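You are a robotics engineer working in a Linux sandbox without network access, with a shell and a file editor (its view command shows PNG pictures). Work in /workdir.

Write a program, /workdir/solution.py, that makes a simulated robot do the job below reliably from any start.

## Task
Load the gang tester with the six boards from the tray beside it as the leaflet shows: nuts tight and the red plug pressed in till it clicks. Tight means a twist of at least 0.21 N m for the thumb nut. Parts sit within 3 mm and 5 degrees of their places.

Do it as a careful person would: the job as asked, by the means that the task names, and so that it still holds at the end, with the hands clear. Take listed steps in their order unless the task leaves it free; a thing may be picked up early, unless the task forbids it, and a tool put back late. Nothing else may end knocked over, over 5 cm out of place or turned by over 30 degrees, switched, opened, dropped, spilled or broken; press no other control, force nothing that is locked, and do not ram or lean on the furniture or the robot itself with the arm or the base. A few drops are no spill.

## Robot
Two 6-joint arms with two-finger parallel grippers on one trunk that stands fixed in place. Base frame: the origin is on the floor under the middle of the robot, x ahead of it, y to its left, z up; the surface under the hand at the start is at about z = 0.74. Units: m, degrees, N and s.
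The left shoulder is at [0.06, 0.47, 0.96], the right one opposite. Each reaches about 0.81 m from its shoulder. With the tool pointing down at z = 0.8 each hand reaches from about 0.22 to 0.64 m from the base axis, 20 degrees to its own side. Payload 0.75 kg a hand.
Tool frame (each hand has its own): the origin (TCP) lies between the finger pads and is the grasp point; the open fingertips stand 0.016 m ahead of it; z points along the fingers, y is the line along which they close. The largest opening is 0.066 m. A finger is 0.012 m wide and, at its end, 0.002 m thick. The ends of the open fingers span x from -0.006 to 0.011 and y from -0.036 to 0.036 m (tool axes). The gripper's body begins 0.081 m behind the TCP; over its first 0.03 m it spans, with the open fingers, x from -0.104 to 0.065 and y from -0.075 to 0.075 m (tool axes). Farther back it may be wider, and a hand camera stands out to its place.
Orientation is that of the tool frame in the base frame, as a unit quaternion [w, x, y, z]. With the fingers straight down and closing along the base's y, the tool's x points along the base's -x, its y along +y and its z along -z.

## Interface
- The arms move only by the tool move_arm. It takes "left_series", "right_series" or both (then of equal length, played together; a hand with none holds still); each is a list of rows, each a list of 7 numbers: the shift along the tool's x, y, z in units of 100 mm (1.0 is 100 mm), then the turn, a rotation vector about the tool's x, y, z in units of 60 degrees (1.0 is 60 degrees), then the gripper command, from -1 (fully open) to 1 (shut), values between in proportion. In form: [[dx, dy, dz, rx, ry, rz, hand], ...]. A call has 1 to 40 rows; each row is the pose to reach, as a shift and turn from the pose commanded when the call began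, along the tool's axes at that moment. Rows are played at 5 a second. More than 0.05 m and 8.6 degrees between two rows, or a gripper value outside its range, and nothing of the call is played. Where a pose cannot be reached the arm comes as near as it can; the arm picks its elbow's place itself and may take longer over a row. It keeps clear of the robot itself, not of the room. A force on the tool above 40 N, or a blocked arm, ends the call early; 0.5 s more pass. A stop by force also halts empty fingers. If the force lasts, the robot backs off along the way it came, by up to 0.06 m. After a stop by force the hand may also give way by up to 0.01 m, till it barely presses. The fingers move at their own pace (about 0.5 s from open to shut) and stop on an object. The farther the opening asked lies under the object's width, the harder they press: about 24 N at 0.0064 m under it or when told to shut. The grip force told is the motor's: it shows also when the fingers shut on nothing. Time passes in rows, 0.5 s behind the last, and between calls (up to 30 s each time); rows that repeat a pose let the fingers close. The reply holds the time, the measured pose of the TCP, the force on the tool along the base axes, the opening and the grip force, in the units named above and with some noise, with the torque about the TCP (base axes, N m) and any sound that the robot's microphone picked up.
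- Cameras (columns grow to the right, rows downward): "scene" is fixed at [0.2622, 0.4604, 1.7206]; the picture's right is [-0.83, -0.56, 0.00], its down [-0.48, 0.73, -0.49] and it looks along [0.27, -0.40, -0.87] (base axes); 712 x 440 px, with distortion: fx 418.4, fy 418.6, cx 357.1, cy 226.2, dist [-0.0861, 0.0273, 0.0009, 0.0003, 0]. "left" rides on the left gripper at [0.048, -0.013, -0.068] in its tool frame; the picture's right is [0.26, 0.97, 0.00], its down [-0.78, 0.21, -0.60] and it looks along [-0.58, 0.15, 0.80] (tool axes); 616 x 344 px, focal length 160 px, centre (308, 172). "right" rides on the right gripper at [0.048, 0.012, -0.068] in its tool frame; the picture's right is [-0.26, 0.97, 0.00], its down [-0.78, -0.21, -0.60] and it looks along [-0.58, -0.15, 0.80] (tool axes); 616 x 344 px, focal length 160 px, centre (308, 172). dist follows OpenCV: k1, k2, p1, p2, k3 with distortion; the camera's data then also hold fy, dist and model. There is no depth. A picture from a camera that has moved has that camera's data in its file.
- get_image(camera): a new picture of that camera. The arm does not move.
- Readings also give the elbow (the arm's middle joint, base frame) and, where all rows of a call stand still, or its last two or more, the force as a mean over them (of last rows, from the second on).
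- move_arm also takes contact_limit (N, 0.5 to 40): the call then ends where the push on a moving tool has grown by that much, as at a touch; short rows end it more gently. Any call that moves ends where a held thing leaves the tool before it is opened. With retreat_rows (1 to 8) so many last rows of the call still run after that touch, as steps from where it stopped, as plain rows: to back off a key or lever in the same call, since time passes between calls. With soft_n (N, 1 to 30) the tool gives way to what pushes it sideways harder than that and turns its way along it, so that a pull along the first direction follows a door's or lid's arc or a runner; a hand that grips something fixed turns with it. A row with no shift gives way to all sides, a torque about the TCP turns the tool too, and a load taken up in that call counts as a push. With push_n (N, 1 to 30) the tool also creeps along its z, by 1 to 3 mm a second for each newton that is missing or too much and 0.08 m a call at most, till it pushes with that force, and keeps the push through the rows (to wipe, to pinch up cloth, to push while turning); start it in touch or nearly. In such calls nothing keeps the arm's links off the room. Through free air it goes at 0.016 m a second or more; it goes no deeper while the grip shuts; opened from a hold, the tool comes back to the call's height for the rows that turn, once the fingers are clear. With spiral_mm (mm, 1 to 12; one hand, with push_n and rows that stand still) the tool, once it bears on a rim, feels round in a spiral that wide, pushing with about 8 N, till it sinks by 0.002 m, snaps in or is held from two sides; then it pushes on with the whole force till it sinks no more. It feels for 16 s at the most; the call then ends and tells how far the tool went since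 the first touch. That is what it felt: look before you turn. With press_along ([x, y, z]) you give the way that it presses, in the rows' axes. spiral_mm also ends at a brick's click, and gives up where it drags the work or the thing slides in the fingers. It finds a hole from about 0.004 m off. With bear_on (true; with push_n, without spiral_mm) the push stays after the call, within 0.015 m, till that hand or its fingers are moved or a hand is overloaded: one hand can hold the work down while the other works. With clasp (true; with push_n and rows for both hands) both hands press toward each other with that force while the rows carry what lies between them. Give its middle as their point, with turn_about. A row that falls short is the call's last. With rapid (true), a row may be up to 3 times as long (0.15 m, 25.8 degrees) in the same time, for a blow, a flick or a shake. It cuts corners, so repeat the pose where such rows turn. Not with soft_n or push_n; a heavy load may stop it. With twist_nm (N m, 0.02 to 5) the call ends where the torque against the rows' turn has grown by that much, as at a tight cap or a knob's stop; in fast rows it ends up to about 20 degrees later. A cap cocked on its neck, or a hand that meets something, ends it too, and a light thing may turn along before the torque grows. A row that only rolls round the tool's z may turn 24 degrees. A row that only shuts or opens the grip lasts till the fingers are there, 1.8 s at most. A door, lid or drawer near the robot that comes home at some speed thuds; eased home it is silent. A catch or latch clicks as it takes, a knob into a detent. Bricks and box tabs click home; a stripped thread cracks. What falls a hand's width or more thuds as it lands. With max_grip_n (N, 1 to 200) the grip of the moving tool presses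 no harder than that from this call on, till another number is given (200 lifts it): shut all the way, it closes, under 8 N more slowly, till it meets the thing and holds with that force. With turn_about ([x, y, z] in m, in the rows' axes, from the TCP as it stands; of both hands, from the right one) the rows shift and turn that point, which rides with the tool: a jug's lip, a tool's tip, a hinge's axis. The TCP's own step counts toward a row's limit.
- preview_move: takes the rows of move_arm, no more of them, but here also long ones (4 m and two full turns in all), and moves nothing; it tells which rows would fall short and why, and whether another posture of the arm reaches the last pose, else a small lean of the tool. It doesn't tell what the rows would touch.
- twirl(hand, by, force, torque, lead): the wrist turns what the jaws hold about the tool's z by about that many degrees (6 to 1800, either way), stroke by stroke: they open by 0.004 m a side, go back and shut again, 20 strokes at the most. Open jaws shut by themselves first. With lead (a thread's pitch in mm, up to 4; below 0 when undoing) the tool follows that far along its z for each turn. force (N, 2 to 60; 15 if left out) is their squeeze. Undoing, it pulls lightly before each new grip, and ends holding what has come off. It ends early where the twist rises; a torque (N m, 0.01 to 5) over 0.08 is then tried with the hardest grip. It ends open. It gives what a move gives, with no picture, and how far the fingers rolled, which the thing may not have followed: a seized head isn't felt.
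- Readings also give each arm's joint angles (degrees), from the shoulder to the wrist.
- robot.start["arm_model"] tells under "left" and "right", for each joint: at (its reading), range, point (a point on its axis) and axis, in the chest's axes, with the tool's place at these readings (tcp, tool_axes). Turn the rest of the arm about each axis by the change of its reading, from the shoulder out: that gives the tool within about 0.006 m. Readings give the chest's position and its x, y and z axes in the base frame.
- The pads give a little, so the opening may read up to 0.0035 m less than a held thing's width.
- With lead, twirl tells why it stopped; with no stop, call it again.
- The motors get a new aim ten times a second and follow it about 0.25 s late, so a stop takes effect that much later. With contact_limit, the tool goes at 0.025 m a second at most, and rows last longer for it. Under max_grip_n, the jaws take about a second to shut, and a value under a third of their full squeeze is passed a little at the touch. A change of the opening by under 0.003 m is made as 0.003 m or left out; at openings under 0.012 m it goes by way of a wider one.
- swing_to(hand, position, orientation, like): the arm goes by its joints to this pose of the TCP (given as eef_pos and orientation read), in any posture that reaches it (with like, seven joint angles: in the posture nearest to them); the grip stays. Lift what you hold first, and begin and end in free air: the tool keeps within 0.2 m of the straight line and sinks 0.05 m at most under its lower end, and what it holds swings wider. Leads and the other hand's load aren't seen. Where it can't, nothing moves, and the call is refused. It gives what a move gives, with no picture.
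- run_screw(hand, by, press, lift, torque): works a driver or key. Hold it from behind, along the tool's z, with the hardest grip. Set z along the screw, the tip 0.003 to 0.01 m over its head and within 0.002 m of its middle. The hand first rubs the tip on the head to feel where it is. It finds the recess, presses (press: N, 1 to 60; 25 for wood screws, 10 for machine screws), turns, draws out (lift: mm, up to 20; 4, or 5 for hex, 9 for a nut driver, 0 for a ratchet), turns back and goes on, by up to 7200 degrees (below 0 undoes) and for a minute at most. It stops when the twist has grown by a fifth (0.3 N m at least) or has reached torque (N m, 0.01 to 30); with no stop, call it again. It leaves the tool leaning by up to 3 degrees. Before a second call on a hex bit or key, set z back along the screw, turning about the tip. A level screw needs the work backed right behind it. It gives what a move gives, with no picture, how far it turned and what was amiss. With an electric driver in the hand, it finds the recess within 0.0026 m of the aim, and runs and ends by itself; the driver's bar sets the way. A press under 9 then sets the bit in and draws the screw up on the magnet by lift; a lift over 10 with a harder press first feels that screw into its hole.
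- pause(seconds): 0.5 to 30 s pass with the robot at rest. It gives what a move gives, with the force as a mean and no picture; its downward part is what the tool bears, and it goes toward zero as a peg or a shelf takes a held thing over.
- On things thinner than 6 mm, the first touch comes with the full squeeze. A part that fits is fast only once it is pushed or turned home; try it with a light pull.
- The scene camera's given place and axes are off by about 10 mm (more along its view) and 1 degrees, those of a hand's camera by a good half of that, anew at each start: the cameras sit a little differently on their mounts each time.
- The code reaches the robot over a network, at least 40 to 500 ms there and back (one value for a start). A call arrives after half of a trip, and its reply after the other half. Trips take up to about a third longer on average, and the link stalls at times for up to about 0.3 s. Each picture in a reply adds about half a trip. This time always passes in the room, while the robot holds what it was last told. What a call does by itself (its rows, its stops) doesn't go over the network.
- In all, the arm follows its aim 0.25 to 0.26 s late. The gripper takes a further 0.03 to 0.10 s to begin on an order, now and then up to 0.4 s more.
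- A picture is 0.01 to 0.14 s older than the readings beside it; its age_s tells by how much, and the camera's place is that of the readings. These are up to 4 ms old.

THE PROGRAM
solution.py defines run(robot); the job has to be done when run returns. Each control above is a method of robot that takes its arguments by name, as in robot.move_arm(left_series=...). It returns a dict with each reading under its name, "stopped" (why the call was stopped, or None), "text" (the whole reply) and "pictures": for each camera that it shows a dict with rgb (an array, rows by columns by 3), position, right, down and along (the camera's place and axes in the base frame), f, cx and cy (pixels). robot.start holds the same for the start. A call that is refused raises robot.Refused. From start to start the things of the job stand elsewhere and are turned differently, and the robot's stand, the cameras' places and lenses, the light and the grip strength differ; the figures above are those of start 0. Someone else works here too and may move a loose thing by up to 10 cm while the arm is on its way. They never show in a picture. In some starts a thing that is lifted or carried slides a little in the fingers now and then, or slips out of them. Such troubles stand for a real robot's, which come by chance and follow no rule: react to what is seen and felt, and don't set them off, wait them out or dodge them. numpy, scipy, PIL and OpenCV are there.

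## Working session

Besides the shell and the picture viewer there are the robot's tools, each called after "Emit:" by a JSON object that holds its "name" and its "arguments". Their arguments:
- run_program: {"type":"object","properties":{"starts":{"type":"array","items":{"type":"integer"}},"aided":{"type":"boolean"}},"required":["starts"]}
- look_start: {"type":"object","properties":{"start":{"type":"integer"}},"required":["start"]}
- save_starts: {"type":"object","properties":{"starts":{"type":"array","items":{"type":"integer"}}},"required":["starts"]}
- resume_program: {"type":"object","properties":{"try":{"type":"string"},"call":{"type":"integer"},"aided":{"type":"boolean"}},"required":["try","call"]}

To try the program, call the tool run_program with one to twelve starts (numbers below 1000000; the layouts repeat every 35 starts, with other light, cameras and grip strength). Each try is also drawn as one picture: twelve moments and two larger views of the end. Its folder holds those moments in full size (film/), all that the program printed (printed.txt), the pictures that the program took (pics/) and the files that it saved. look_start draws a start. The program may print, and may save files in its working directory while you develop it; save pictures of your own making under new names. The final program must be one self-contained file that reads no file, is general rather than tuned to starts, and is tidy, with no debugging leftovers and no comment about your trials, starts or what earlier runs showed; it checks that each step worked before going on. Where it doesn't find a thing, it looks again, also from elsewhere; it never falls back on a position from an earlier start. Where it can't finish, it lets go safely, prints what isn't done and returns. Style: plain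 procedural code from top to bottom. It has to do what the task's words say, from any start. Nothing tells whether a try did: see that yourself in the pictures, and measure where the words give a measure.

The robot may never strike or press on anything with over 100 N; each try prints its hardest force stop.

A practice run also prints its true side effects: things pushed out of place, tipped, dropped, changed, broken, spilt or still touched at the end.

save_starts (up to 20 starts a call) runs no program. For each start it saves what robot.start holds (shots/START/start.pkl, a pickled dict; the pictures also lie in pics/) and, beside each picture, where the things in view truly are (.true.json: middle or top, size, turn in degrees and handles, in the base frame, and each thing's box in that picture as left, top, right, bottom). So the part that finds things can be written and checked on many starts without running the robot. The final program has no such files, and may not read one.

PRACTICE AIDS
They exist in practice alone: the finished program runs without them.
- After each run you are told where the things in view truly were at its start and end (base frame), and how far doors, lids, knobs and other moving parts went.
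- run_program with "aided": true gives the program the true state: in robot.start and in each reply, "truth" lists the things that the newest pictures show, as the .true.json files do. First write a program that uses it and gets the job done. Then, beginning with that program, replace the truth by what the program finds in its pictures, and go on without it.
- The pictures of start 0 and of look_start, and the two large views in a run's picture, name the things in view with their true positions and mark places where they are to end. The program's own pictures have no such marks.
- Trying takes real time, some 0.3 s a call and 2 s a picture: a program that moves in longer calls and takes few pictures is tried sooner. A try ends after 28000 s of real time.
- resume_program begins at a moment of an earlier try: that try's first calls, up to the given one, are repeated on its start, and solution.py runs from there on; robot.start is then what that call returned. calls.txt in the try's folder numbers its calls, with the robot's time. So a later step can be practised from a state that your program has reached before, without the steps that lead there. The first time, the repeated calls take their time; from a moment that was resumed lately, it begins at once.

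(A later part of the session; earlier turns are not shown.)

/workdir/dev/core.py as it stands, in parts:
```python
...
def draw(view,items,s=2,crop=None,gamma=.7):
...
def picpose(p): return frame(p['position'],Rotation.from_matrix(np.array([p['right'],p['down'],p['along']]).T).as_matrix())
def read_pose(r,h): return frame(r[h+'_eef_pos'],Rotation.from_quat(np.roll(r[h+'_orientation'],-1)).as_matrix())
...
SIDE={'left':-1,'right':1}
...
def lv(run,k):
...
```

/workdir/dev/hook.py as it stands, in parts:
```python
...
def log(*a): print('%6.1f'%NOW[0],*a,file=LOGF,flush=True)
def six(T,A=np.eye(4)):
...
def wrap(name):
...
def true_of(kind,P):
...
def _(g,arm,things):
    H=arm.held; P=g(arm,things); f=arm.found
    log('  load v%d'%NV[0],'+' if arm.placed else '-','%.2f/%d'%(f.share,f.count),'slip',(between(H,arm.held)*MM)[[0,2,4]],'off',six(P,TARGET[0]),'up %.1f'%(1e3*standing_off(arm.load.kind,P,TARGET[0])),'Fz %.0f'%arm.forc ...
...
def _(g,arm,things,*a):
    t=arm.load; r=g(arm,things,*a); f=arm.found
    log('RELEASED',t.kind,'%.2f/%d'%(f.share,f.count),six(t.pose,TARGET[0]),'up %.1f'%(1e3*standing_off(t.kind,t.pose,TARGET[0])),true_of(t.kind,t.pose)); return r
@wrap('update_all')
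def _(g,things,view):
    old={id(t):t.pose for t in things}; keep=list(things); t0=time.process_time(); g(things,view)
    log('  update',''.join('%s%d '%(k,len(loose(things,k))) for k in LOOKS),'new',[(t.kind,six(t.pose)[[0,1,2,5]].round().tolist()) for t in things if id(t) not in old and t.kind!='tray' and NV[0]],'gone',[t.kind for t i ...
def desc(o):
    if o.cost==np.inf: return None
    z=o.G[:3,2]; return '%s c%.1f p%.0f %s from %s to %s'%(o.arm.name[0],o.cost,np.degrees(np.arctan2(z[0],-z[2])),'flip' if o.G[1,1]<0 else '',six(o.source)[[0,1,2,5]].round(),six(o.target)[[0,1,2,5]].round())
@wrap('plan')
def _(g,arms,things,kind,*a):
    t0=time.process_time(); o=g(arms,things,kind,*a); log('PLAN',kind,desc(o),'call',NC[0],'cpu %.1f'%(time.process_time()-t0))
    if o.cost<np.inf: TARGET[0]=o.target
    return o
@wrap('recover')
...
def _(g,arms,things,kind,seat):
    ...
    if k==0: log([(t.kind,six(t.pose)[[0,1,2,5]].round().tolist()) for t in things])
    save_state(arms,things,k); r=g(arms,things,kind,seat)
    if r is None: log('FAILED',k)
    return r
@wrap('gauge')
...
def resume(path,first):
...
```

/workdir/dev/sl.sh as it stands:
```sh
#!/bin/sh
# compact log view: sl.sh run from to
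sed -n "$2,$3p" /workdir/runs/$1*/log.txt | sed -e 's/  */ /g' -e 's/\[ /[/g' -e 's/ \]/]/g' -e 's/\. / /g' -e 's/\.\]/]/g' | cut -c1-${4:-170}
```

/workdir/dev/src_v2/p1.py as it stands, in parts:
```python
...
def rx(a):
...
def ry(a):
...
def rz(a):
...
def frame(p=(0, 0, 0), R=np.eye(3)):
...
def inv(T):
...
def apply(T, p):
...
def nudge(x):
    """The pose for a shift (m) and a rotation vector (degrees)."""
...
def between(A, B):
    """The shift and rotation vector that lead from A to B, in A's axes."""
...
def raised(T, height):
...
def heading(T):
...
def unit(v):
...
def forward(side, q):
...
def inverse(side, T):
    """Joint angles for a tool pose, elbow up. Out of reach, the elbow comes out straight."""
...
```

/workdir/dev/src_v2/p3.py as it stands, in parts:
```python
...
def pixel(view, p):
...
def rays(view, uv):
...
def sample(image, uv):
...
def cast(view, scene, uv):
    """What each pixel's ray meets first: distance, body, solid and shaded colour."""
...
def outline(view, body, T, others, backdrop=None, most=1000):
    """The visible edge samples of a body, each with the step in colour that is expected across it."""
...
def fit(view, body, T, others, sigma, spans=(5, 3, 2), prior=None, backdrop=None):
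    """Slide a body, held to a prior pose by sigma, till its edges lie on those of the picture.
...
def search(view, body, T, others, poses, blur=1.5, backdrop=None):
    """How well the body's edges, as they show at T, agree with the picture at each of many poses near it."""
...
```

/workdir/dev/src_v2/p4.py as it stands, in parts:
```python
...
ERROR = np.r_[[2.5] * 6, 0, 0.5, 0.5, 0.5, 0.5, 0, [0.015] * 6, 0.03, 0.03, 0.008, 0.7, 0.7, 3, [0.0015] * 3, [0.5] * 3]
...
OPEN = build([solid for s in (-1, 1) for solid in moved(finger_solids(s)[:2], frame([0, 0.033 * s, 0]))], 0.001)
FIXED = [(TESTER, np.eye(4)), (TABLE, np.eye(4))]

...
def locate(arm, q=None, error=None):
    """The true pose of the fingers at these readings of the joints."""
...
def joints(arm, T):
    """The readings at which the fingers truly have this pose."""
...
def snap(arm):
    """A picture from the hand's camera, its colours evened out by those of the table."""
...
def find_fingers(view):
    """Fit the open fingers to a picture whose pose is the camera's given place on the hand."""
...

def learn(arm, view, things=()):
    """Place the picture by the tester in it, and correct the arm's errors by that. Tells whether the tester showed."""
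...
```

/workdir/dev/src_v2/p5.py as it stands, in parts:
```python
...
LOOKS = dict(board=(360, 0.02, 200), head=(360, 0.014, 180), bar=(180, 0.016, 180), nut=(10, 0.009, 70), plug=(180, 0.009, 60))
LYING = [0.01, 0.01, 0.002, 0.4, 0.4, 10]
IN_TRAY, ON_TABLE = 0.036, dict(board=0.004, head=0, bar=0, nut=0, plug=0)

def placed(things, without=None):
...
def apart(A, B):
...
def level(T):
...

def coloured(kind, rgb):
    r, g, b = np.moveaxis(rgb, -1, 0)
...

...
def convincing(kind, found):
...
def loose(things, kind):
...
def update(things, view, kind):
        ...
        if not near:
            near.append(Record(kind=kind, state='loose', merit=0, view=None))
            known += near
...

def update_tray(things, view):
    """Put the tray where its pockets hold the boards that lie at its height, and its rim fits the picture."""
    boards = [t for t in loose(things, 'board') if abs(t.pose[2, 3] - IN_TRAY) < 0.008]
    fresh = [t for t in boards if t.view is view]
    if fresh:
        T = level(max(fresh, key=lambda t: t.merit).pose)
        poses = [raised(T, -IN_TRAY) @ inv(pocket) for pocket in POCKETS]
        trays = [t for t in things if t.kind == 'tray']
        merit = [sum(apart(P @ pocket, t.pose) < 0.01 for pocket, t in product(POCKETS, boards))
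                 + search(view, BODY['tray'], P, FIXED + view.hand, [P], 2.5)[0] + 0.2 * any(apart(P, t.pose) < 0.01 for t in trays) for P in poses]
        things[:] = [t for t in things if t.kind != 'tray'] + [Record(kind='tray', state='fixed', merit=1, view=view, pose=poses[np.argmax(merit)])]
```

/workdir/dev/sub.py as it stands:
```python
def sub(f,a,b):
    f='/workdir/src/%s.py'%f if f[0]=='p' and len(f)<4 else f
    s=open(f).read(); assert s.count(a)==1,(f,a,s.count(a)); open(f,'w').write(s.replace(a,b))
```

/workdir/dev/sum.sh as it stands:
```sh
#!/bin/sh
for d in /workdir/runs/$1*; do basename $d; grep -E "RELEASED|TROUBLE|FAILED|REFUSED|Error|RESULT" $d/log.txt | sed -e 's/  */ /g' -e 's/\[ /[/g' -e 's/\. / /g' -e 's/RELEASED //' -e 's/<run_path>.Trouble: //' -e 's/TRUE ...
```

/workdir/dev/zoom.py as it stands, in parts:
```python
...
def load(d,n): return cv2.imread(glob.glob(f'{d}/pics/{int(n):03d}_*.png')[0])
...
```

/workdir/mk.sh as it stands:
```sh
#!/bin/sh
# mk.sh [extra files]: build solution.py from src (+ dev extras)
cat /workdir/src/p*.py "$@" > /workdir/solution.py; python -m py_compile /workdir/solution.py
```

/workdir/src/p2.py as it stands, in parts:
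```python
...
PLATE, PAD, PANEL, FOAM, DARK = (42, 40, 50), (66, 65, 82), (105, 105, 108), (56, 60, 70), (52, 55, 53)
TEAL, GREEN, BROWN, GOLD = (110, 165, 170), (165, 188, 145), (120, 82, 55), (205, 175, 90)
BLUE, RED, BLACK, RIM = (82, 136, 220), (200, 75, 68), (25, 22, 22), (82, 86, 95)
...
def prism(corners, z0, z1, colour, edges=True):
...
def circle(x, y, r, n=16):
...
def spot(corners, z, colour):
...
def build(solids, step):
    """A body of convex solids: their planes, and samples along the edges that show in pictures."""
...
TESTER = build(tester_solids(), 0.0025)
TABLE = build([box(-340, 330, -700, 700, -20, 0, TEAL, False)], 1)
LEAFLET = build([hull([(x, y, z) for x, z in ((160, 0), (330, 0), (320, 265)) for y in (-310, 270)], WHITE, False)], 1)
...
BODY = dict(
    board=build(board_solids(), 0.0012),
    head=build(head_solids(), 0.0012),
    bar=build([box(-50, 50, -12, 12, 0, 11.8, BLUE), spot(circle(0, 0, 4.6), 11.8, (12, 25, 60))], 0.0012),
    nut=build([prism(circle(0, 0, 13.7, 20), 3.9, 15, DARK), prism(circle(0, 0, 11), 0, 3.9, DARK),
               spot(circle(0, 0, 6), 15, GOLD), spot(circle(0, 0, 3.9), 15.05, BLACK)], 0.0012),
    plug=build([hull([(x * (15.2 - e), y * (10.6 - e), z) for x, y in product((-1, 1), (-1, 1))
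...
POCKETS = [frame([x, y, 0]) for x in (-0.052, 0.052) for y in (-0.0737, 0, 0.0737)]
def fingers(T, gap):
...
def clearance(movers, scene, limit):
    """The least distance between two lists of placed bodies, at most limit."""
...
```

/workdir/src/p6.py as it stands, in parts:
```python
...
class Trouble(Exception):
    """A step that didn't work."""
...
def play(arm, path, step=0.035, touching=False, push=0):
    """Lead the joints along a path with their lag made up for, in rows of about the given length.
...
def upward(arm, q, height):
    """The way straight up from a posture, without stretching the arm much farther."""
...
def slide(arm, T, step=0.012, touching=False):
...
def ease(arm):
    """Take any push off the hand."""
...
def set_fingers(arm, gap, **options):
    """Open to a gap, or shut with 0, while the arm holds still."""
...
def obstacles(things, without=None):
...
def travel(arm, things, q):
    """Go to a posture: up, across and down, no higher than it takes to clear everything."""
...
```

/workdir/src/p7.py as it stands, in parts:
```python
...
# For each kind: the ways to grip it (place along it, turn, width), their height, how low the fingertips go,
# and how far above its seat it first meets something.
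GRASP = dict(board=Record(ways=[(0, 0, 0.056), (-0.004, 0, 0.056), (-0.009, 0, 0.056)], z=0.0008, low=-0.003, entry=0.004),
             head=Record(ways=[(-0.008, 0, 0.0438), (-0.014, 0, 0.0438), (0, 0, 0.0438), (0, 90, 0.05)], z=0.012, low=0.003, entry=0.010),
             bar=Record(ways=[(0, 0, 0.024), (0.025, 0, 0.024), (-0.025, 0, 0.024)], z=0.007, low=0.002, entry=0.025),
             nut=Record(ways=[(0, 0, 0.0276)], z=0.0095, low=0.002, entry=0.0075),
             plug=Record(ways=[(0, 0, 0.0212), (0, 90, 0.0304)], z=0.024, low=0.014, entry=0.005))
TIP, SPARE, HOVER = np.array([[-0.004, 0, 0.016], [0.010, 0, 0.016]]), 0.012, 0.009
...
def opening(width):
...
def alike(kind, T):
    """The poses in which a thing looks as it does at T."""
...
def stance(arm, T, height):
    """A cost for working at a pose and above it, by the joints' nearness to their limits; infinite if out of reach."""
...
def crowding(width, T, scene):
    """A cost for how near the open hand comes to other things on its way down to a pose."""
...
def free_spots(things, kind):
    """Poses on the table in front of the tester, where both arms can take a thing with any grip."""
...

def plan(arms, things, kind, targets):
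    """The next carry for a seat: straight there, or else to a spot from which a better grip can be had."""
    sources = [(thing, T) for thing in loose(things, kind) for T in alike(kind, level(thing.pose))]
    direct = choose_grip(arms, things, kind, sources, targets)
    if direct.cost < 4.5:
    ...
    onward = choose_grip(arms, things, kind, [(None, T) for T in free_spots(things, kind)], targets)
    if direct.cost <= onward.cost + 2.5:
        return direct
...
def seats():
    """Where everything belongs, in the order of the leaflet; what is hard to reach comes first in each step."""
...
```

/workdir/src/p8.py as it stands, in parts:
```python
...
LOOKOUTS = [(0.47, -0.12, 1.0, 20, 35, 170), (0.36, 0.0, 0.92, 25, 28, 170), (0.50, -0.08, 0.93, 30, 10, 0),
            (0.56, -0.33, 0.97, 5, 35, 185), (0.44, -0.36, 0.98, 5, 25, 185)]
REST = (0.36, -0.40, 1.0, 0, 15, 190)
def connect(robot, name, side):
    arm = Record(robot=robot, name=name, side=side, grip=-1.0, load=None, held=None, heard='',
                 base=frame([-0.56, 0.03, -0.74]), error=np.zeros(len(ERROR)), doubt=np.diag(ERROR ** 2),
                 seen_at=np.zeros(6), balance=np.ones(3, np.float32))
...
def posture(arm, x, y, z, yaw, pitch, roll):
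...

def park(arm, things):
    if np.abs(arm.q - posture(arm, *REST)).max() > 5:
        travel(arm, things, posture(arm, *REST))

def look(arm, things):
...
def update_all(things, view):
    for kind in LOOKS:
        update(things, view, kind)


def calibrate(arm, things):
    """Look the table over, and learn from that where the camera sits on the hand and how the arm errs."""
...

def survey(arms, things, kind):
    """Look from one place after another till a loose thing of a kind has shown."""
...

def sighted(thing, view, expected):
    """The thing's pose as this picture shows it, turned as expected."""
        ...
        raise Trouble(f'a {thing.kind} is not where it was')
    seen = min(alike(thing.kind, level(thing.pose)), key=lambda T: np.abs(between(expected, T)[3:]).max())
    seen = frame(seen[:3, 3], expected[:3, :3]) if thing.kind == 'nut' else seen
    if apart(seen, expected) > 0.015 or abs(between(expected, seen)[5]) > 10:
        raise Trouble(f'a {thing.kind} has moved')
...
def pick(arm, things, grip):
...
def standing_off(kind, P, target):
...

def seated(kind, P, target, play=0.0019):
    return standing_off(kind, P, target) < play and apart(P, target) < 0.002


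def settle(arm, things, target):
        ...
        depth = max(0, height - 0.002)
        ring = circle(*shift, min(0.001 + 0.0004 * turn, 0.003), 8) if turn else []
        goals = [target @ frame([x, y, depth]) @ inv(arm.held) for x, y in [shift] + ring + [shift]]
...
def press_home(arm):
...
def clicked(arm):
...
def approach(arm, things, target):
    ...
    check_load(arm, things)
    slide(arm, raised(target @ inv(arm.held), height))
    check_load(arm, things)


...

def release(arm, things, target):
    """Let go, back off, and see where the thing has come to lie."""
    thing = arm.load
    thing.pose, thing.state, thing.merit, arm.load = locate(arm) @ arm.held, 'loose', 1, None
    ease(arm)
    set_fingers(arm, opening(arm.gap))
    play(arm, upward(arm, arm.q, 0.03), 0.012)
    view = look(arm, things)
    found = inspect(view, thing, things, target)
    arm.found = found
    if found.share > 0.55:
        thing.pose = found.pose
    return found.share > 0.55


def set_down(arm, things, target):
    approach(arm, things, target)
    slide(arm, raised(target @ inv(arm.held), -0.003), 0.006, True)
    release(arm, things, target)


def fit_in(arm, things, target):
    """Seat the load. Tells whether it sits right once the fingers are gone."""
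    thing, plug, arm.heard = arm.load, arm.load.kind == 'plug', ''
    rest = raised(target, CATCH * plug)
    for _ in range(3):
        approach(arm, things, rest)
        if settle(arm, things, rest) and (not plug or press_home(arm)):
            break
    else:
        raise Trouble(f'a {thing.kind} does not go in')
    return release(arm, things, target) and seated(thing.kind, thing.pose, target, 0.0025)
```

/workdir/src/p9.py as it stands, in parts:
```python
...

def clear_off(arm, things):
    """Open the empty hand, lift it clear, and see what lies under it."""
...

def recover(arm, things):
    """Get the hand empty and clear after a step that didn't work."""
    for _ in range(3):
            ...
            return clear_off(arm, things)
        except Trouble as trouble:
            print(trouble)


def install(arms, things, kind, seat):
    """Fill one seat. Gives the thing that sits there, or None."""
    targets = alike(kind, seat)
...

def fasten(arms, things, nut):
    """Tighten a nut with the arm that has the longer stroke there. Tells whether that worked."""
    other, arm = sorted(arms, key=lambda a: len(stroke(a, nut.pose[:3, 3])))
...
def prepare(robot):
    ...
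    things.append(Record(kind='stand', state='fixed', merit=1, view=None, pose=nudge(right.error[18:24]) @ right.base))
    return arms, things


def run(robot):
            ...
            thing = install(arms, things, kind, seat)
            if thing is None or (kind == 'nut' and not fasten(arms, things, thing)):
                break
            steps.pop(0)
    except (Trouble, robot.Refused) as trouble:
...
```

```bash
cd /workdir; for f in $(grep -l "left the tool" runs/*/log.txt); do echo == $f; grep -B3 -m2 "TEXT.*left the tool" $f | sed -e 's/  */ /g' -e 's/\[ /[/g' -e 's/joints allow[^]]*]//' | cut -c1-175; done; grep -n "force on the tool" -B2 runs/025_start7/log.txt | sed -e 's/  */ /g' | cut -c1-150 | head -8;  grep -n -B6 -A3 "fingers do not get" runs/025_start7/log.txt | sed -e 's/  */ /g' | cut -c1-150
```

```text
== runs/015_start13/log.txt
 117.5 look 2 call 30 False [0. 0. 0.]
 121.5 slide l by [0.8 0.4 -17.4] err [0. 0.1 1.8 0.1 -0.3 -0.1] F [-7.3 3.4 8.6]
 124.0 fingers 0 ->54.8 moved [0.5 -0.2 0.3] F [0.5 -0.8 -1. ]
 126.6 TEXT move_arm | left  stopped in row 4 (left hand): the held thing left the tool; the commanded pose is now the measured one
== runs/015_start4/log.txt
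 154.1 slide l by [1. 1.5 -19.1] err [-0.1 -1.8 1.2 -0.2 -0.2 -0.2] F [1.9 -0.9 3.5]
 156.6 fingers 0 ->54.7 moved [1.5 0.1 3.6] F [1.1 0. 0.4]
 158.3 load v10 - 0.97/438 slip [1.3 2.7 0.9] off [273.5 322.2 62.5 -0.2 0.7 0.1] up 63.1 Fz -5 TRUE [63. 352. 70.] y-90 t0
 163.3 TEXT move_arm | left  stopped in row 13 (left hand): the held thing left the tool; the commanded pose is now the measured one
== runs/015_start9/log.txt
 121.5 slide l by [0. -0.1 -17. ] err [-0.7 -0.7 -0.4 -0.2 0.2 0.2] F [1.1 -0.5 3. ]
 124.1 fingers 0 ->54.9 moved [-0.8 0.2 0.1] F [-1.8 1. -0.3]
 125.8 load v3 - 0.95/431 slip [-0.6 0.5 0. ] off [78.7 329.9 61. 0.2 0.3 65.6] up 61.4 Fz -5 TRUE [-131. 359. 67.] y-115 t0
 131.1 TEXT move_arm | left  stopped in row 11 (left hand): the held thing left the tool; the commanded pose is now the measured one
== runs/016_start9/log.txt
 99.7 slide l by [0.6 0.1 -17.4] err [-0.6 0.8 -0.1 0.2 0.2 0.2] F [0.1 -0.4 2.2]
 101.9 fingers 0 ->54.7 moved [-0.7 0.2 0.1] F [-2.3 0.8 0.6]
 103.6 load v3 - 0.96/413 slip [-0.7 0.4 -0.4] off [79.3 330.9 61.9 0.3 -0.1 65.3] up 62.1 Fz -6 TRUE [-130. 360. 67.] y-115 t1
 110.5 TEXT move_arm | left  stopped in row 18 (left hand): the held thing left the tool; the commanded pose is now the measured one
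== runs/017_start9/log.txt
 144.5 look 8 call 49 False [0. 0. 0.]
 146.6 slide l by [-0.2 -0. -17.9] err [-0.2 0.1 0.5 -0.2 0.1 -0.2] F [-4.2 5.9 6.7]
 148.3 fingers 0 ->54.7 moved [2. -0.6 0. ] F [-2.3 3.7 5.3]
 150.7 TEXT move_arm | left  stopped in row 5 (left hand): the held thing left the tool; the commanded pose is now the measured one
== runs/025_start0/log.txt
1052.6 load v172 + 0.95/117 slip [0. 0.1 0. ] off [0.2 -0.3 3.1 0. -0.2 -0.3] up 3.1 Fz 8 TRUE [-0.5 -0.2 103. ] y-1 t0
1056.7 load v173 + 0.94/117 slip [0.1 0.1 0. ] off [0.2 -0.3 2.9 0.2 -0.3 0.3] up 3.0 Fz 10 TRUE [-0.5 -0.2 103. ] y-1 t0
1060.8 load v174 + 0.96/117 slip [0.1 0.1 0. ] off [0.3 -0.3 2.8 0.1 -0.3 0.2] up 2.8 Fz 9 TRUE [-0.5 -0.2 103. ] y-1 t0
1064.1 TEXT move_arm | right  stopped in row 3 (right hand): the held thing left the tool; the commanded pose is now the measured one
546-1279.3 load v215 + 0.93/119 slip [-1.1 -0.3 -0.3] off [ 0.9 0.5 1.6 1.2 -1.2 -0.5] up 2.0 Fz 4 TRUE [ -0.5 -0.2 103. ] y-53 t0
547-1283.9 load v216 + 0.92/120 slip [-1. -0.2 -0.3] off [ 0.8 0.3 2.2 1. -1. -0.3] up 2.5 Fz 8 TRUE [ -0.5 -0.2 103. ] y-53 t0
548:1287.2 TEXT move_arm | right joints allow a turn about the tool's z of: [10.0, -330.0] stops so far: 1, the hardest at 40 N stopped in row 3 (righ
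549:1288.1 TROUBLE <run_path>.Trouble: stopped in row 3 (right hand): the force on the tool passed its limit at 40 N (the readings are from after the 
550:1292.4 TEXT move_arm | right joints allow a turn about the tool's z of: [10.0, -330.0] stops so far: 2, the hardest at 40 N stopped in row 3 (righ
15- 109.5 look 1 call 28 True [-0. 0.4 0.8]
16- 109.5 update board6 head6 bar3 nut4 plug1 new [] gone [] cpu 0.7
17- 113.0 slide l by [ -0.8 -1.2 -26. ] err [-1.2 1.6 -1.7 0.4 0.2 0.1] F [-0.6 0.1 2.6]
18- 113.0 look 2 call 30 True [-0.6 0.1 0.4]
19- 116.0 slide l by [ 1.3 -1.2 -16.3] err [ 3.7 -1.1 6.3 0.4 -0.7 -0.4] F [-4.3 5.2 19.7]
20- 117.2 slide l by [-5.5 1.7 -9.5] err [ 6.9 -2.1 9.6 0.4 -1.2 -0.9] F [-0.4 1.2 23.8]
21: 117.2 TROUBLE <run_path>.Trouble: the fingers do not get down beside a board
22- 118.3 fingers 66 ->65.8 moved [-0. 0. -0.] F [ 0. 0. 24.9]
23- 120.0 look 3 call 35 True [0.1 0.2 0.6]
24- 120.0 update board6 head6 bar3 nut4 plug1 new [] gone [] cpu 2.0
```

```bash
cd /workdir; dev/sl.sh 025_start7 13 36 170; cat > dev/t53.py <<'E'
from core import *
ims=[]
for run,k in (('025_start7',2),('025_start7',3)):
    v=lv(run,k); d=v.d
    it=[]
    for kk,s,p in d.things:
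        if kk=='board': it.append((outline(v,BODY[kk],p,FIXED).uv,(0,0,255)))
        if kk=='tray':
            print((p[:3,3]*1e3).round(),heading(p))
            for x in (-66,-39,39,65): it.append((pixel(v,apply(inv(v.pose)@p,[[x/1e3,y,.037] for y in np.arange(-.125,.125,.002)])),(0,255,255)))
    ims.append(draw(v,it,2,(90,20,530,330),.55))
cv2.imwrite('v/n.png',np.hstack(ims))
E
python dev/t53.py
```

```text
 80.4 PLAN board l c6.0 p45 flip from [-153 320 38 25] to [66 82 56 0] call 25 cpu 0.5
 109.5 travel l [-170 312 89] err [-0.9 0.7 -1 0.1 -0 -0.2] q [49 20 127 -70 49 -47] cpu 0.1
 109.5 look 1 call 28 True [-0 0.4 0.8]
 109.5 update board6 head6 bar3 nut4 plug1 new [] gone [] cpu 0.7
 113.0 slide l by [-0.8 -1.2 -26] err [-1.2 1.6 -1.7 0.4 0.2 0.1] F [-0.6 0.1 2.6]
 113.0 look 2 call 30 True [-0.6 0.1 0.4]
 116.0 slide l by [1.3 -1.2 -16.3] err [3.7 -1.1 6.3 0.4 -0.7 -0.4] F [-4.3 5.2 19.7]
 117.2 slide l by [-5.5 1.7 -9.5] err [6.9 -2.1 9.6 0.4 -1.2 -0.9] F [-0.4 1.2 23.8]
 117.2 TROUBLE <run_path>.Trouble: the fingers do not get down beside a board
 118.3 fingers 66 ->65.8 moved [-0 0 -0] F [0 0 24.9]
 120.0 look 3 call 35 True [0.1 0.2 0.6]
 120.0 update board6 head6 bar3 nut4 plug1 new [] gone [] cpu 2.0
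 120.0 PLAN board l c3.0 p15 flip from [-155 320 38 25] to [-210 -50 4 -90] call 35 cpu 1.1
 126.6 travel l [-161 317 92] err [0.7 1.1 -0.8 0.1 -0.1 -0.1] q [33 17 117 -19 42 -107] cpu 0.1
 126.6 look 4 call 38 True [0.3 0.1 0.2]
 126.6 update board6 head6 bar3 nut4 plug1 new [] gone [] cpu 1.8
 130.4 slide l by [-0.7 -1 -24.8] err [-0.3 1.1 -0.4 -0.2 0.1 0.2] F [0.2 0.3 3.3]
 130.4 look 5 call 40 False [0 0 0]
 133.7 slide l by [0.1 -0.7 -17.6] err [-1.5 1.6 -1.8 0.4 0.4 0] F [-1 0.6 3.5]
 135.0 fingers 0 ->55.1 moved [0.7 -0.8 0.1] F [0.2 -0.6 3.3]
 136.6 load v6 + 0.91/439 slip [0.2 -0.3 0.3] off [53.2 371.3 62.7 0.6 0.3 114.5] up 63.2 Fz -5 TRUE [-155.5 319.8 67] y-66 t1
 146.5 travel l [-210 -43 47] err [1.3 1 -0.1 0.2 0.3 0.2] q [58 59 48 11 64 145] cpu 0.5
 146.5 load v7 - 0.77/456 slip [0 -0.3 -0.8] off [1.3 1 32.5 -0.6 0.1 0.2] up 32.9 Fz 2 TRUE [-208.5 -48.2 37] y-180 t1
 148.4 slide l by [-1.2 -1.1 -19.4] err [1.6 -0.3 1 -0 0.1 -0] F [-6 10.6 2.7]
[-108.  342.    1.] 24.870025033948604
[-108.  342.    1.] 24.941239923612024
```

View /workdir/v/n.png

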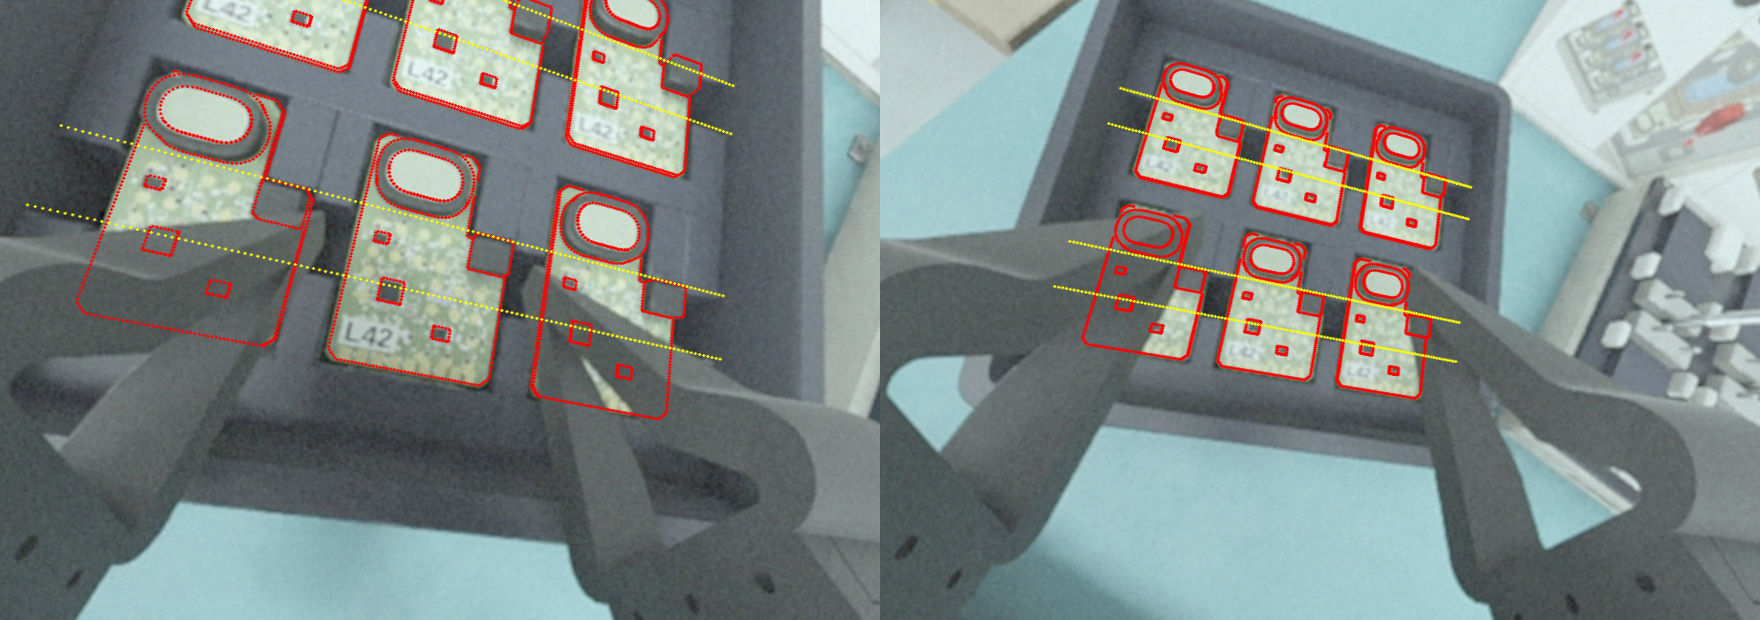

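```bash
cd /workdir; cp -r src dev/src_v3; python - <<'E'
import sys; sys.path.insert(0,'dev')
from sub import sub
sub('p2',"""    nut=build([prism(circle(0, 0, 13.7, 20), 3.9, 15, DARK), prism(circle(0, 0, 11), 0, 3.9, DARK),
               spot(circle(0, 0, 6), 15, GOLD), spot(circle(0, 0, 3.9), 15.05, BLACK)], 0.0012),""",
"""    nut=build([prism(circle(0, 0, 14.25, 20), 4, 15, DARK), prism(circle(0, 0, 11.2), 0, 4, DARK),
               spot(circle(0, 0, 6.1), 15, GOLD), spot(circle(0, 0, 4), 15.05, BLACK)], 0.0012),""")
sub('p7',"onward.cost + 2.5","onward.cost + 1")
# per-kind play
sub('p7',"""# and how far above its seat it first meets something.""","""# how far above its seat it first meets something, and how high it may seem to stand when it is in.""")
sub('p7',"z=0.0008, low=-0.003, entry=0.004)","z=0.0008, low=-0.003, entry=0.004, play=0.0019)")
sub('p7',"z=0.012, low=0.003, entry=0.010)","z=0.012, low=0.003, entry=0.010, play=0.0019)")
sub('p7',"z=0.007, low=0.002, entry=0.025)","z=0.007, low=0.002, entry=0.025, play=0.0022)")
sub('p7',"z=0.0095, low=0.002, entry=0.0075)","z=0.0095, low=0.002, entry=0.0075, play=0.0037)")
sub('p7',"z=0.024, low=0.014, entry=0.005)","z=0.024, low=0.014, entry=0.005, play=0.0022)")
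sub('p7',"""    sources = [(thing, T) for thing in loose(things, kind) for T in alike(kind, level(thing.pose))]
""","""    sources = [(thing, T) for thing in choice for T in alike(kind, resting(thing.pose))]
""")
sub('p7',"def plan(arms, things, kind, targets):","def plan(arms, things, kind, choice, targets):")
sub('p5',"""def coloured(""","""def resting(T):
    return level(T) if T[2, 2] > np.cos(np.radians(4)) else T


def coloured(""")
sub('p5',"Record(kind=kind, state='loose', merit=0, view=None)","Record(kind=kind, state='loose', merit=0, view=None, astray=False)")
open('src/p5.py','a').write('''

def odd_blobs(view, kind, scene):
    """Where the scene lies behind patches that have a thing's colour and shouldn't, the largest first."""
    uv = np.stack(np.meshgrid(*(np.arange(2, n, 3) for n in view.rgb.shape[1::-1])), -1)
    odd, depth = coloured(kind, sample(view.rgb, uv)), np.zeros(uv.shape[:2])
    if odd.any():
        depth[odd], owner, _, colour = cast(view, [(LEAFLET, np.eye(4))] + scene, uv[odd])
        odd[odd] = (owner > 0) & ~coloured(kind, colour) & (depth[odd] < 0.4)
    count, label = cv2.connectedComponents(cv2.morphologyEx(odd.astype(np.uint8), cv2.MORPH_OPEN, np.ones((2, 2))))
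    blobs = [(np.sum((3 * depth[label == k] / view.f) ** 2), np.median(depth[label == k]) * rays(view, uv[label == k]).mean(0))
             for k in range(1, count)]
    return [apply(view.pose, p) for area, p in sorted(blobs, key=lambda b: -b[0])[:3] if area > LOOKS[kind][1] ** 2]


def hunt(things, view, kind):
    """Look for a fallen thing, however it lies, and add it to those that are known."""
    body, scene, rng = BODY[kind], FIXED + view.hand + placed(things), np.random.default_rng(len(things))
    middle, (_, size, least) = frame(np.mean(body.bounds, 0)), LOOKS[kind]
    faces = [np.eye(3)] * 4 + [rx(90), rx(-90), ry(90), ry(-90)] * (kind != 'board')

    def best_near(T, spread, blur):
        steps = rng.normal(size=(600, 6)) * spread
        poses = np.tile(np.eye(4), (len(steps), 1, 1))
        poses[:, :3, :3], poses[:, :3, 3] = Rotation.from_rotvec(steps[:, 3:], degrees=True).as_matrix(), steps[:, :3]
        poses = T @ middle @ poses @ inv(middle)
        merit = search(view, body, T, scene, poses, blur)
        return merit.max(), poses[merit.argmax()]

    for p in odd_blobs(view, kind, scene):
        tries = [(0, frame(p + rng.uniform(0, 0.035) * unit(view.pose[:3, 3] - p),
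                           rx(rng.normal(0, 12)) @ ry(rng.normal(0, 12)) @ rz(yaw) @ face) @ inv(middle))
                 for yaw, face in product(range(0, 360, 10), faces)]
        for keep, spread, blur in ((None, 0.4, 3), (40, 0.2, 2), (15, 0.1, 1.5)):
            tries = sorted((best_near(T, spread * np.array([size] * 3 + [18] * 3), blur) for _, T in tries[:keep]), key=lambda t: -t[0])
        found = max((fit(view, body, T, scene, [0.01] * 3 + [10] * 3, (4, 3, 2, 2)) for _, T in tries[:8]),
                    key=lambda f: f.share * min(f.count, 1.5 * least))
        if convincing(kind, found) and clearance([(body, found.pose)], FIXED + placed(things), 0) > -0.006:
            things.append(Record(kind=kind, state='loose', merit=1, view=view, astray=True, pose=found.pose))
            return
''')
sub('p4','''def learn(arm, view, things=()):''','''def find_tester(arm, views):
    """Search the table for the tester, and refer the arm to it."""
    steps = np.arange(-0.048, 0.05, 0.008)
    shifts = np.array([frame([x, y, 0], rz(a)) for x, y, a in product(steps, steps, range(-20, 21, 5))])
    for view in views:
        T = forward(arm.side, view.q)
        view.pose, hand, tries = T @ arm.eye, fingers(T, view.gap), []
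        for x, y in product(np.arange(0.4, 0.75, 0.1), np.arange(-0.3, 0.35, 0.1)):
            S = frame([x, y, TABLE_TOP])
            merit = search(view, TESTER, S, hand + [(TABLE, S)], S @ shifts, 2.5)
            tries.append((merit.max(), S @ shifts[merit.argmax()]))
        for _, S in sorted(tries, key=lambda t: -t[0])[:4]:
            found = fit(view, TESTER, S, hand + [(TABLE, S)], [0.02] * 3 + [4] * 3, (6, 5, 4, 3, 2, 2))
            if found.share > 0.6 and found.count > 350:
                arm.base = inv(frame([*found.pose[:2, 3], TABLE_TOP], rz(heading(found.pose))))
                return True
    return False


def learn(arm, view, things=()):''')
sub('p4',"FIXED = [","TABLE_TOP = 0.74\nFIXED = [")
E
cat > dev/t54.py <<'E'
from core import *
import io
V=pickle.load(open('/workdir/dev/views.pkl','rb')); print(type(V), len(V)); 
print(type(next(iter(V.values()))) if isinstance(V,dict) else type(V[0]))
E
python dev/t54.py; ls runs/025_start0/pics | head -30 | tr '\n' ' '; cat runs/025_start0/pics/$(ls runs/025_start0/pics | grep json | sed -n 5p) | head -c 900; head -12 runs/025_start0/calls.txt | cut -c1-150
```

```text
<class 'dict'> 8
<class 'list'>
000_left.json 000_left.png 000_right.json 000_right.png 000_scene.json 000_scene.png 007_right.json 007_right.png 009_right.json 009_right.png 012_right.json 012_right.png 015_right.json 015_right.png 017_right.json 017_right.png 021_left.json 021_left.png 023_left.json 023_left.png 026_left.json 026_left.png 029_left.json 029_left.png 031_left.json 031_left.png 036_left.json 036_left.png 039_left.json 039_left.png {"position": [0.3734, 0.003, 1.0032], "right": [0.3551, -0.9342, -0.0348], "down": [-0.9222, -0.3562, 0.1508], "along": [-0.1532, -0.0215, -0.988], "f": 159.5, "cx": 308.0, "cy": 172.0, "age_s":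 0.042}1 0.8 s swing_to
2 1.6 s swing_to
3 7.1 s move_arm
4 13.6 s move_arm
5 13.7 s get_image
6 15.9 s move_arm
7 16.0 s get_image
8 21.8 s move_arm
9 21.9 s get_image
10 26.8 s move_arm
11 27.0 s get_image
12 28.6 s move_arm
```

```bash
cd /workdir; cat > dev/t54.py <<'E'
from core import *
from PIL import Image
def calviews(run,name):
    st=pickle.load(open('/workdir/shots/0/start.pkl','rb')); mount=inv(read_pose(st,name))@picpose(st['pictures'][name])
    fs=[f for f in sorted(glob.glob(f'/workdir/runs/{run}/pics/*_{name}.json')) if '/000_' not in f][:5]; out=[]
    arm=Record(name=name,side=SIDE[name],gap=.066,balance=np.ones(3,np.float32),base=None,error=np.zeros(30),doubt=np.diag(ERROR**2),seen_at=np.zeros(6))
    for f in fs:
        p=json.load(open(f)); p['rgb']=np.array(Image.open(f[:-4]+'png').convert('RGB')); arm.q=inverse(arm.side,picpose(p)@inv(mount))
        arm.robot=Record(get_image=lambda camera:dict(pictures={name:p})); out.append(snap(arm))
    return arm,out
if __name__=='__main__':
  for run in sys.argv[1:]:
    for name in ('right','left'):
        arm,V=calviews(run,name); arm.eye=max((find_fingers(v) for v in V),key=lambda f:f[0])[1]
        t0=time.time(); r=find_tester(arm,V); t1=time.time()
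        print(run,name,r,'%.1fs'%(t1-t0),(inv(arm.base)[:3,3]*1e3).round(),round(heading(arm.base),1),[int(learn(arm,v)) for v in V],(inv(nudge(arm.error[18:24])@arm.base)[:3,3]*1e3).round(),arm.error[:6].round(1))
E
cd dev; python t54.py 025_start0 025_start5 025_start7 017_start2 017_start9 017_start13 015_start4
```

```text
025_start0 right True 3.4s [554. -45. 740.] -0.2 [1, 1, 1, 1, 1] [563. -34. 741.] [ 0.1 -0.4  0.7 -0.8 -2.2  1.7]
025_start0 left True 3.6s [561. -44. 740.] -2.6 [1, 1, 1, 1, 1] [562. -23. 740.] [ 0.1  0.3 -0.5 -2.4  1.3 -2.2]
025_start5 right True 3.6s [560. -53. 740.] 1.1 [1, 1, 1, 1, 1] [572. -36. 741.] [-0.7 -0.  -0.2  0.9 -2.8 -0.5]
025_start5 left True 3.2s [561.  -9. 740.] -3.0 [1, 1, 1, 1, 1] [581. -18. 740.] [-1.   0.   0.  -0.8 -3.4 -1.1]
025_start7 right True 3.2s [553. -29. 740.] -0.4 [1, 1, 1, 1, 1] [555. -31. 740.] [ 0.4 -0.1  0.3 -1.3  0.3  1.2]
025_start7 left True 4.5s [556. -16. 740.] -1.0 [1, 1, 1, 1, 1] [572. -26. 740.] [ 0.1  0.1 -0.4 -1.7 -2.3  0.8]
017_start2 right True 3.5s [559. -19. 740.] -1.5 [1, 1, 1, 1, 1] [549. -24. 741.] [ 0.3 -0.1  0.   0.8  1.5  0.4]
017_start2 left True 3.9s [566. -38. 740.] -1.8 [1, 1, 1, 1, 1] [559. -27. 737.] [-1.   0.1 -0.1  1.8  0.7 -3.5]
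017_start9 right True 3.3s [555. -35. 740.] 1.1 [1, 1, 1, 1, 1] [564. -34. 742.] [-0.1 -0.1  0.1 -1.1 -0.9 -0.2]
017_start9 left True 4.1s [553. -45. 740.] -0.8 [1, 1, 1, 1, 1] [554. -23. 740.] [ 0.2 -0.1  0.5 -2.4  1.7 -0.3]
017_start13 right True 2.9s [562. -34. 740.] -0.3 [1, 1, 1, 1, 1] [556. -29. 739.] [-0.3 -0.1  0.1  1.6 -0.2 -0.5]
017_start13 left True 3.7s [558. -31. 740.] -1.5 [1, 1, 1, 1, 1] [563. -25. 738.] [-0.3 -0.   0.2 -0.6 -0.9 -1.2]
015_start4 right True 3.0s [563. -18. 740.] -0.4 [1, 1, 1, 1, 1] [552. -26. 740.] [-0.1  0.  -0.3  1.3  2.  -1.1]
015_start4 left True 3.7s [549. -30. 740.] 1.4 [1, 1, 1, 1, 1] [555. -29. 738.] [ 1.1  0.1  0.1 -3.   0.4  3.4]
```

```bash
cd /workdir; python - <<'E'
import sys; sys.path.insert(0,'dev')
from sub import sub
sub('p5',"Record(kind=kind, state='loose', merit=0, view=None, astray=False)","Record(kind=kind, state='loose', merit=0, view=None)")
sub('p5',"view=view, astray=True, pose","view=view, pose")
s=open('src/p5.py').read()
a=s.index("def update_tray"); b=s.index("def odd_blobs")
s=s[:a]+'''def update_tray(things, view):
    """Put the tray where its pockets hold the boards that lie at its height, and its rim fits the picture."""
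    boards = [t for t in loose(things, 'board') if abs(t.pose[2, 3] - IN_TRAY) < 0.008]
    fresh = sorted((t for t in boards if t.view is view), key=lambda t: -t.merit)[:2]
    if fresh:
        before = [t.pose for t in things if t.kind == 'tray']
        poses = [raised(level(t.pose), -IN_TRAY) @ inv(pocket) for t, pocket in product(fresh, POCKETS)] + before
        merit = [sum(apart(P @ pocket, t.pose) < 0.01 for pocket, t in product(POCKETS, boards))
                 + search(view, BODY['tray'], P, FIXED + view.hand, [P], 2.5)[0] + 0.2 * any(apart(P, B) < 0.01 for B in before)
                 for P in poses]
        things[:] = [t for t in things if t.kind != 'tray']
        things.append(Record(kind='tray', state='fixed', merit=1, view=view, pose=poses[np.argmax(merit)]))


def astray(thing, things):
    """Whether a thing lies neither flat on the table nor in a pocket of the tray."""
    pockets = [t.pose @ pocket for t in things if t.kind == 'tray' for pocket in POCKETS]
    low = thing.pose[2, 3] < ON_TABLE[thing.kind] + 0.012
    return thing.pose[2, 2] < UPRIGHT or not (low or any(apart(P, thing.pose) < 0.008 for P in pockets))


'''+s[b:]
s=s.replace("T[2, 2] > np.cos(np.radians(4)) else T","T[2, 2] > UPRIGHT else T").replace("IN_TRAY, ON_TABLE = ","UPRIGHT = np.cos(np.radians(4))\nIN_TRAY, ON_TABLE = ")
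open('src/p5.py','w').write(s)

sub('p7',"def plan(arms, things, kind, choice, targets):","def plan(arms, things, kind, targets):")
sub('p7','''    """The next carry for a seat: straight there, or else to a spot from which a better grip can be had."""
''','''    """The next carry for a seat: straight there, or else to a spot from which a better grip can be had."""
    choice = [thing for thing in loose(things, kind) if astray(thing, things)] or loose(things, kind)
''')
sub('p8',"base=frame([-0.56, 0.03, -0.74]), error","base=None, error")
sub('p8',"""    for view in views:
        learn(arm, view)
""","""    if not find_tester(arm, views) or not any([learn(arm, view) for view in views]):
        raise Trouble('the tester is not in sight')
""")
s=open('src/p8.py').read()
a=s.index("def survey"); b=s.index("def sighted")
s=s[:a]+'''def lost(things, kind):
    return sum(t.kind == kind for t in things) < sum(wanted == kind for wanted, _ in seats())


def scan(arm, things, kind):
    """Look at what lies about, and hunt for a thing of a kind if one is missing."""
    view = look(arm, things)
    update_all(things, view)
    if lost(things, kind):
        hunt(things, view, kind)
    return view


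def survey(arms, things, kind):
    """Look from one place after another, never quite the same, till no thing of a kind is missing and a loose one shows."""
    arms = sorted(arms, key=parked)
    for (arm, other), lookout in product((arms, arms[::-1]), LOOKOUTS):
        with suppress(Trouble):
            park(other, things)
            arm.grip = -1.0
            travel(arm, things, posture(arm, *lookout + np.random.uniform([-0.03, -0.03, 0, -10, 0, 0], [0.02, 0.03, 0.02, 10, 5, 0])))
            view = scan(arm, things, kind)
            if not lost(things, kind) and any(thing.view is view for thing in loose(things, kind)):
                return


# ---------------------------------------------------------------- taking up and setting down

PRESS, CATCH = 6, 0.005


def fit_load(arm, view, scene):
    """Fit the load to a picture: as it was held, unless its having slid in the fingers fits clearly better."""
    body, T = BODY[arm.load.kind], locate(arm)
    slips = [T @ frame([0.002 * x, 0, 0.002 * z], ry(5 * a)) @ arm.held for x, z, a in product(range(-6, 7), range(-6, 7), range(-3, 4))]
    starts = [T @ arm.held, slips[search(view, body, T @ arm.held, scene, slips).argmax()]]
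    pinched = np.abs(arm.held[1, :3])
    sigma = np.r_[0.004 - 0.0033 * pinched, 0.7 + 5.3 * pinched]
    kept = fit(view, body, starts[0], scene, np.minimum(sigma, [0.0007] * 3 + [0.7] * 3), (3, 2, 2))
    slid = max((fit(view, body, S, scene, sigma, (3, 2, 2)) for S in starts), key=lambda f: f.share)
    return kept if slid.share < kept.share + 20 / (kept.count + 100) - 0.04 else slid


def check_load(arm, things):
    """Measure how the load sits in the fingers, and give its pose."""
    view = look(arm, things)
    found = fit_load(arm, view, FIXED + view.hand + placed(things))
    if found.share > 0.55 and found.count > 40:
        arm.held = inv(locate(arm)) @ found.pose
    return locate(arm) @ arm.held


'''+s[b:]
open('src/p8.py','w').write(s)
sub('p8',"""def park(arm, things):
    if np.abs(arm.q - posture(arm, *REST)).max() > 5:
""","""def parked(arm):
    return np.abs(arm.q - posture(arm, *REST)).max() < 5


def park(arm, things):
    if not parked(arm):
""")
sub('p8',"alike(thing.kind, level(thing.pose))","alike(thing.kind, resting(thing.pose))")
sub('p8',"""    seen = frame(seen[:3, 3], expected[:3, :3]) if thing.kind == 'nut' else seen
    if apart(seen, expected) > 0.015 or abs(between(expected, seen)[5]) > 10:""","""    seen = frame(seen[:3, 3], expected[:3, :3]) if thing.kind == 'nut' else seen
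    if apart(seen, expected) > 0.015 or np.abs(between(expected, seen)[3:]).max() > 10:""")
sub('p8',"""def seated(kind, P, target, play=0.0019):
    return standing_off(kind, P, target) < play and apart(P, target) < 0.002
""","""def seated(kind, P, target, extra=0):
    return (standing_off(kind, P, target) < GRASP[kind].play + extra and apart(P, target) < 0.002 + extra
            and np.abs(between(target, P)[3:]).max() < 11)
""")
sub('p8',"min(0.001 + 0.0004 * turn, 0.003), 8)","min(0.001 + 0.0004 * turn, 0.003 if height else 0.0015), 8)")
sub('p8',"""    slide(arm, raised(target @ inv(arm.held), height))
    check_load(arm, things)
""","""    slide(arm, raised(target @ inv(arm.held), height))
    check_load(arm, things)
""")
s=open('src/p8.py').read()
a=s.index("def release")
s=s[:a]+'''def release(arm, things, target):
    """Let go, back off, and see where the thing has come to lie. If it doesn't show, it counts as missing."""
    thing = arm.load
    thing.pose, thing.state, thing.merit, arm.load = locate(arm) @ arm.held, 'loose', 1, None
    ease(arm)
    set_fingers(arm, opening(arm.gap))
    play(arm, upward(arm, arm.q, 0.03), 0.012)
    found = inspect(look(arm, things), thing, things, target)
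    thing.pose = found.pose
    if found.share < 0.55:
        thing.merit = 0
        raise Trouble(f'a {thing.kind} does not show where it was let go')


def set_down(arm, things, target):
    approach(arm, things, target)
    slide(arm, raised(target @ inv(arm.held), -0.003), 0.006, True)
    release(arm, things, target)


def fit_in(arm, things, target):
    """Seat the load and let it go. The plug first rests on its catch and is then pressed home."""
    kind, arm.heard = arm.load.kind, ''
    rest = raised(target, CATCH * (kind == 'plug'))
    for _ in range(3):
        approach(arm, things, rest)
        T = raised(target @ inv(arm.held), 0.005)
        if crowding(arm.gap - 0.003, T, obstacles(things)) == np.inf or joints(arm, T)[2] < 25:
            raise Trouble(f'a {kind} has slid too far in the fingers')
        if settle(arm, things, rest) and (kind != 'plug' or press_home(arm)):
            return release(arm, things, target)
    raise Trouble(f'a {kind} does not go in')
'''
open('src/p8.py','w').write(s)
s=open('src/p9.py').read()
a=s.index("def clear_off"); b=s.index("def fasten")
s=s[:a]+'''def clear_off(arm, things, kind):
    """Open the hand, lift it clear, and see what lies under it."""
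    if arm.load:
        arm.load.merit, arm.load = 0, None
    things[:] = [t for t in things if t.merit > 0]
    set_fingers(arm, opening(arm.gap) if arm.gap > 0.012 else 0.066)
    play(arm, upward(arm, arm.q, max(0.01, 0.15 - locate(arm)[2, 3])))
    scan(arm, things, kind)


def put_aside(arm, things, kind):
    """Lay the load on a free spot of the table."""
    G = inv(arm.held)
    play(arm, upward(arm, arm.q, 0.02), 0.012)
    spots = sorted(free_spots(things, kind), key=lambda T: stance(arm, T @ G, 0.03) + crowding(arm.gap, T @ G, obstacles(things)))
    if not spots:
        raise Trouble(f'no free spot for a {kind}')
    set_down(arm, things, spots[0])


def recover(arm, things, kind):
    """Get the hand empty and clear after a step that didn't work."""
    for attempt in range(4):
        try:
            holding = arm.load and arm.gap > 0.012 and attempt < 2
            return put_aside(arm, things, kind) if holding else clear_off(arm, things, kind)
        except Trouble as trouble:
            print(trouble)


def carry(arms, things, kind, grip, seat):
    arm = grip.arm
    try:
        park(arms[arm is arms[0]], things)
        pick(arm, things, grip)
        (fit_in if apart(grip.target, seat) < 0.01 else set_down)(arm, things, grip.target)
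    except Trouble as trouble:
        print(trouble)
        recover(arm, things, kind)


def occupant(arms, things, kind, targets):
    """The loose thing that has been seen to sit in a seat, if there is one. The plug must have clicked."""
    for thing, target in product(loose(things, kind), targets):
        if any(map(clicked, arms)) and apart(thing.pose, target) < 0.003 if kind == 'plug' else seated(kind, thing.pose, target, 0.0006):
            thing.state, thing.pose = 'set', target
            return thing
    return None


def install(arms, things, kind, seat):
    """Fill one seat. Gives the thing that sits there."""
    targets = alike(kind, seat)
    for _ in range(12):
        grip = plan(arms, things, kind, targets)
        if grip.cost < np.inf:
            carry(arms, things, kind, grip, seat)
        if grip.cost == np.inf or lost(things, kind):
            survey(arms, things, kind)
        thing = occupant(arms, things, kind, targets)
        if thing:
            return thing
    raise Trouble(f'no {kind} could be seated')


'''+s[b:]
s=s.replace('''    """Tighten a nut with the arm that has the longer stroke there. Tells whether that worked."""''','''    """Tighten a nut with the arm that has the longer stroke there."""''')
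s=s.replace('''                return True
        except Trouble as trouble:
            print(trouble)
            recover(arm, things)
    return False
''','''                return
        except Trouble as trouble:
            print(trouble)
            recover(arm, things, 'nut')
    raise Trouble('a nut does not get tight')
''')
s=s.replace('''    return arms, things
''','''    for kind in LOOKS:
        if lost(things, kind):
            survey(arms, things, kind)
    return arms, things
''')
s=s.replace('''            if thing is None or (kind == 'nut' and not fasten(arms, things, thing)):
                break
''','''            if kind == 'nut':
                fasten(arms, things, thing)
''').replace("recover(arm, things)\n            arm.grip","recover(arm, things, arm.load.kind)\n            arm.grip")
open('src/p9.py','w').write(s)
h=open('dev/hook.py').read()
h=h.replace("H=arm.held; P=g(arm,things); f=arm.found","H=arm.held; P=g(arm,things); f=FOUND[0]")
h=h.replace("""t=arm.load; r=g(arm,things,*a); f=arm.found
    log('RELEASED',t.kind,'%.2f/%d'%(f.share,f.count),six(t.pose,TARGET[0]),'up %.1f'%(1e3*standing_off(t.kind,t.pose,TARGET[0])),true_of(t.kind,t.pose)); return r
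""","""t=arm.load
    try: return g(arm,things,*a)
    finally: f=FOUND[0]; log('RELEASED',t.kind,'%.2f/%d'%(f.share,f.count),six(t.pose,a[0]),'up %.1f'%(1e3*standing_off(t.kind,t.pose,a[0])),true_of(t.kind,t.pose))
FOUND=[None]
for _n in('fit_load','inspect'):
    @wrap(_n)
    def _(g,*a): FOUND[0]=g(*a); return FOUND[0]
@wrap('hunt')
def _(g,things,view,kind):
    n=len(things); t0=time.process_time(); g(things,view,kind)
    log('HUNT v%d'%NV[0],kind,[(six(t.pose).round().tolist(),'tilt %.0f'%np.degrees(np.arccos(t.pose[2,2])),true_of(kind,t.pose)) for t in things[n:]],'cpu %.1f'%(time.process_time()-t0))
@wrap('survey')
def _(g,*a): log('SURVEY',a[2]); g(*a)
""")
h=h.replace("""r=g(arms,things,kind,seat)
    if r is None: log('FAILED',k)
    return r""","return g(arms,things,kind,seat)")
open('dev/hook.py','w').write(h)
E
sed -i 's/RELEASED|TROUBLE/RELEASED|HUNT|SURVEY|DROP|TROUBLE/' dev/sum.sh
cat > dev/ex13.py <<'E'
resume('/workdir/runs/025_start7/state_15.pkl',15)
E
./mk.sh dev/hook.py dev/ex13.py; grep "STATE 15" runs/025_start7/log.txt runs/025_start0/log.txt
```

```text
runs/025_start7/log.txt:1103.2 STATE 15 call 560 cpu 256 real 1211
runs/025_start0/log.txt:1014.8 STATE 15 call 531 cpu 217 real 1075
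```

```bash
cd /workdir; ./mk.sh dev/hook.py; python -m pyflakes solution.py 2>/dev/null | head
```

```text
(no output)
```

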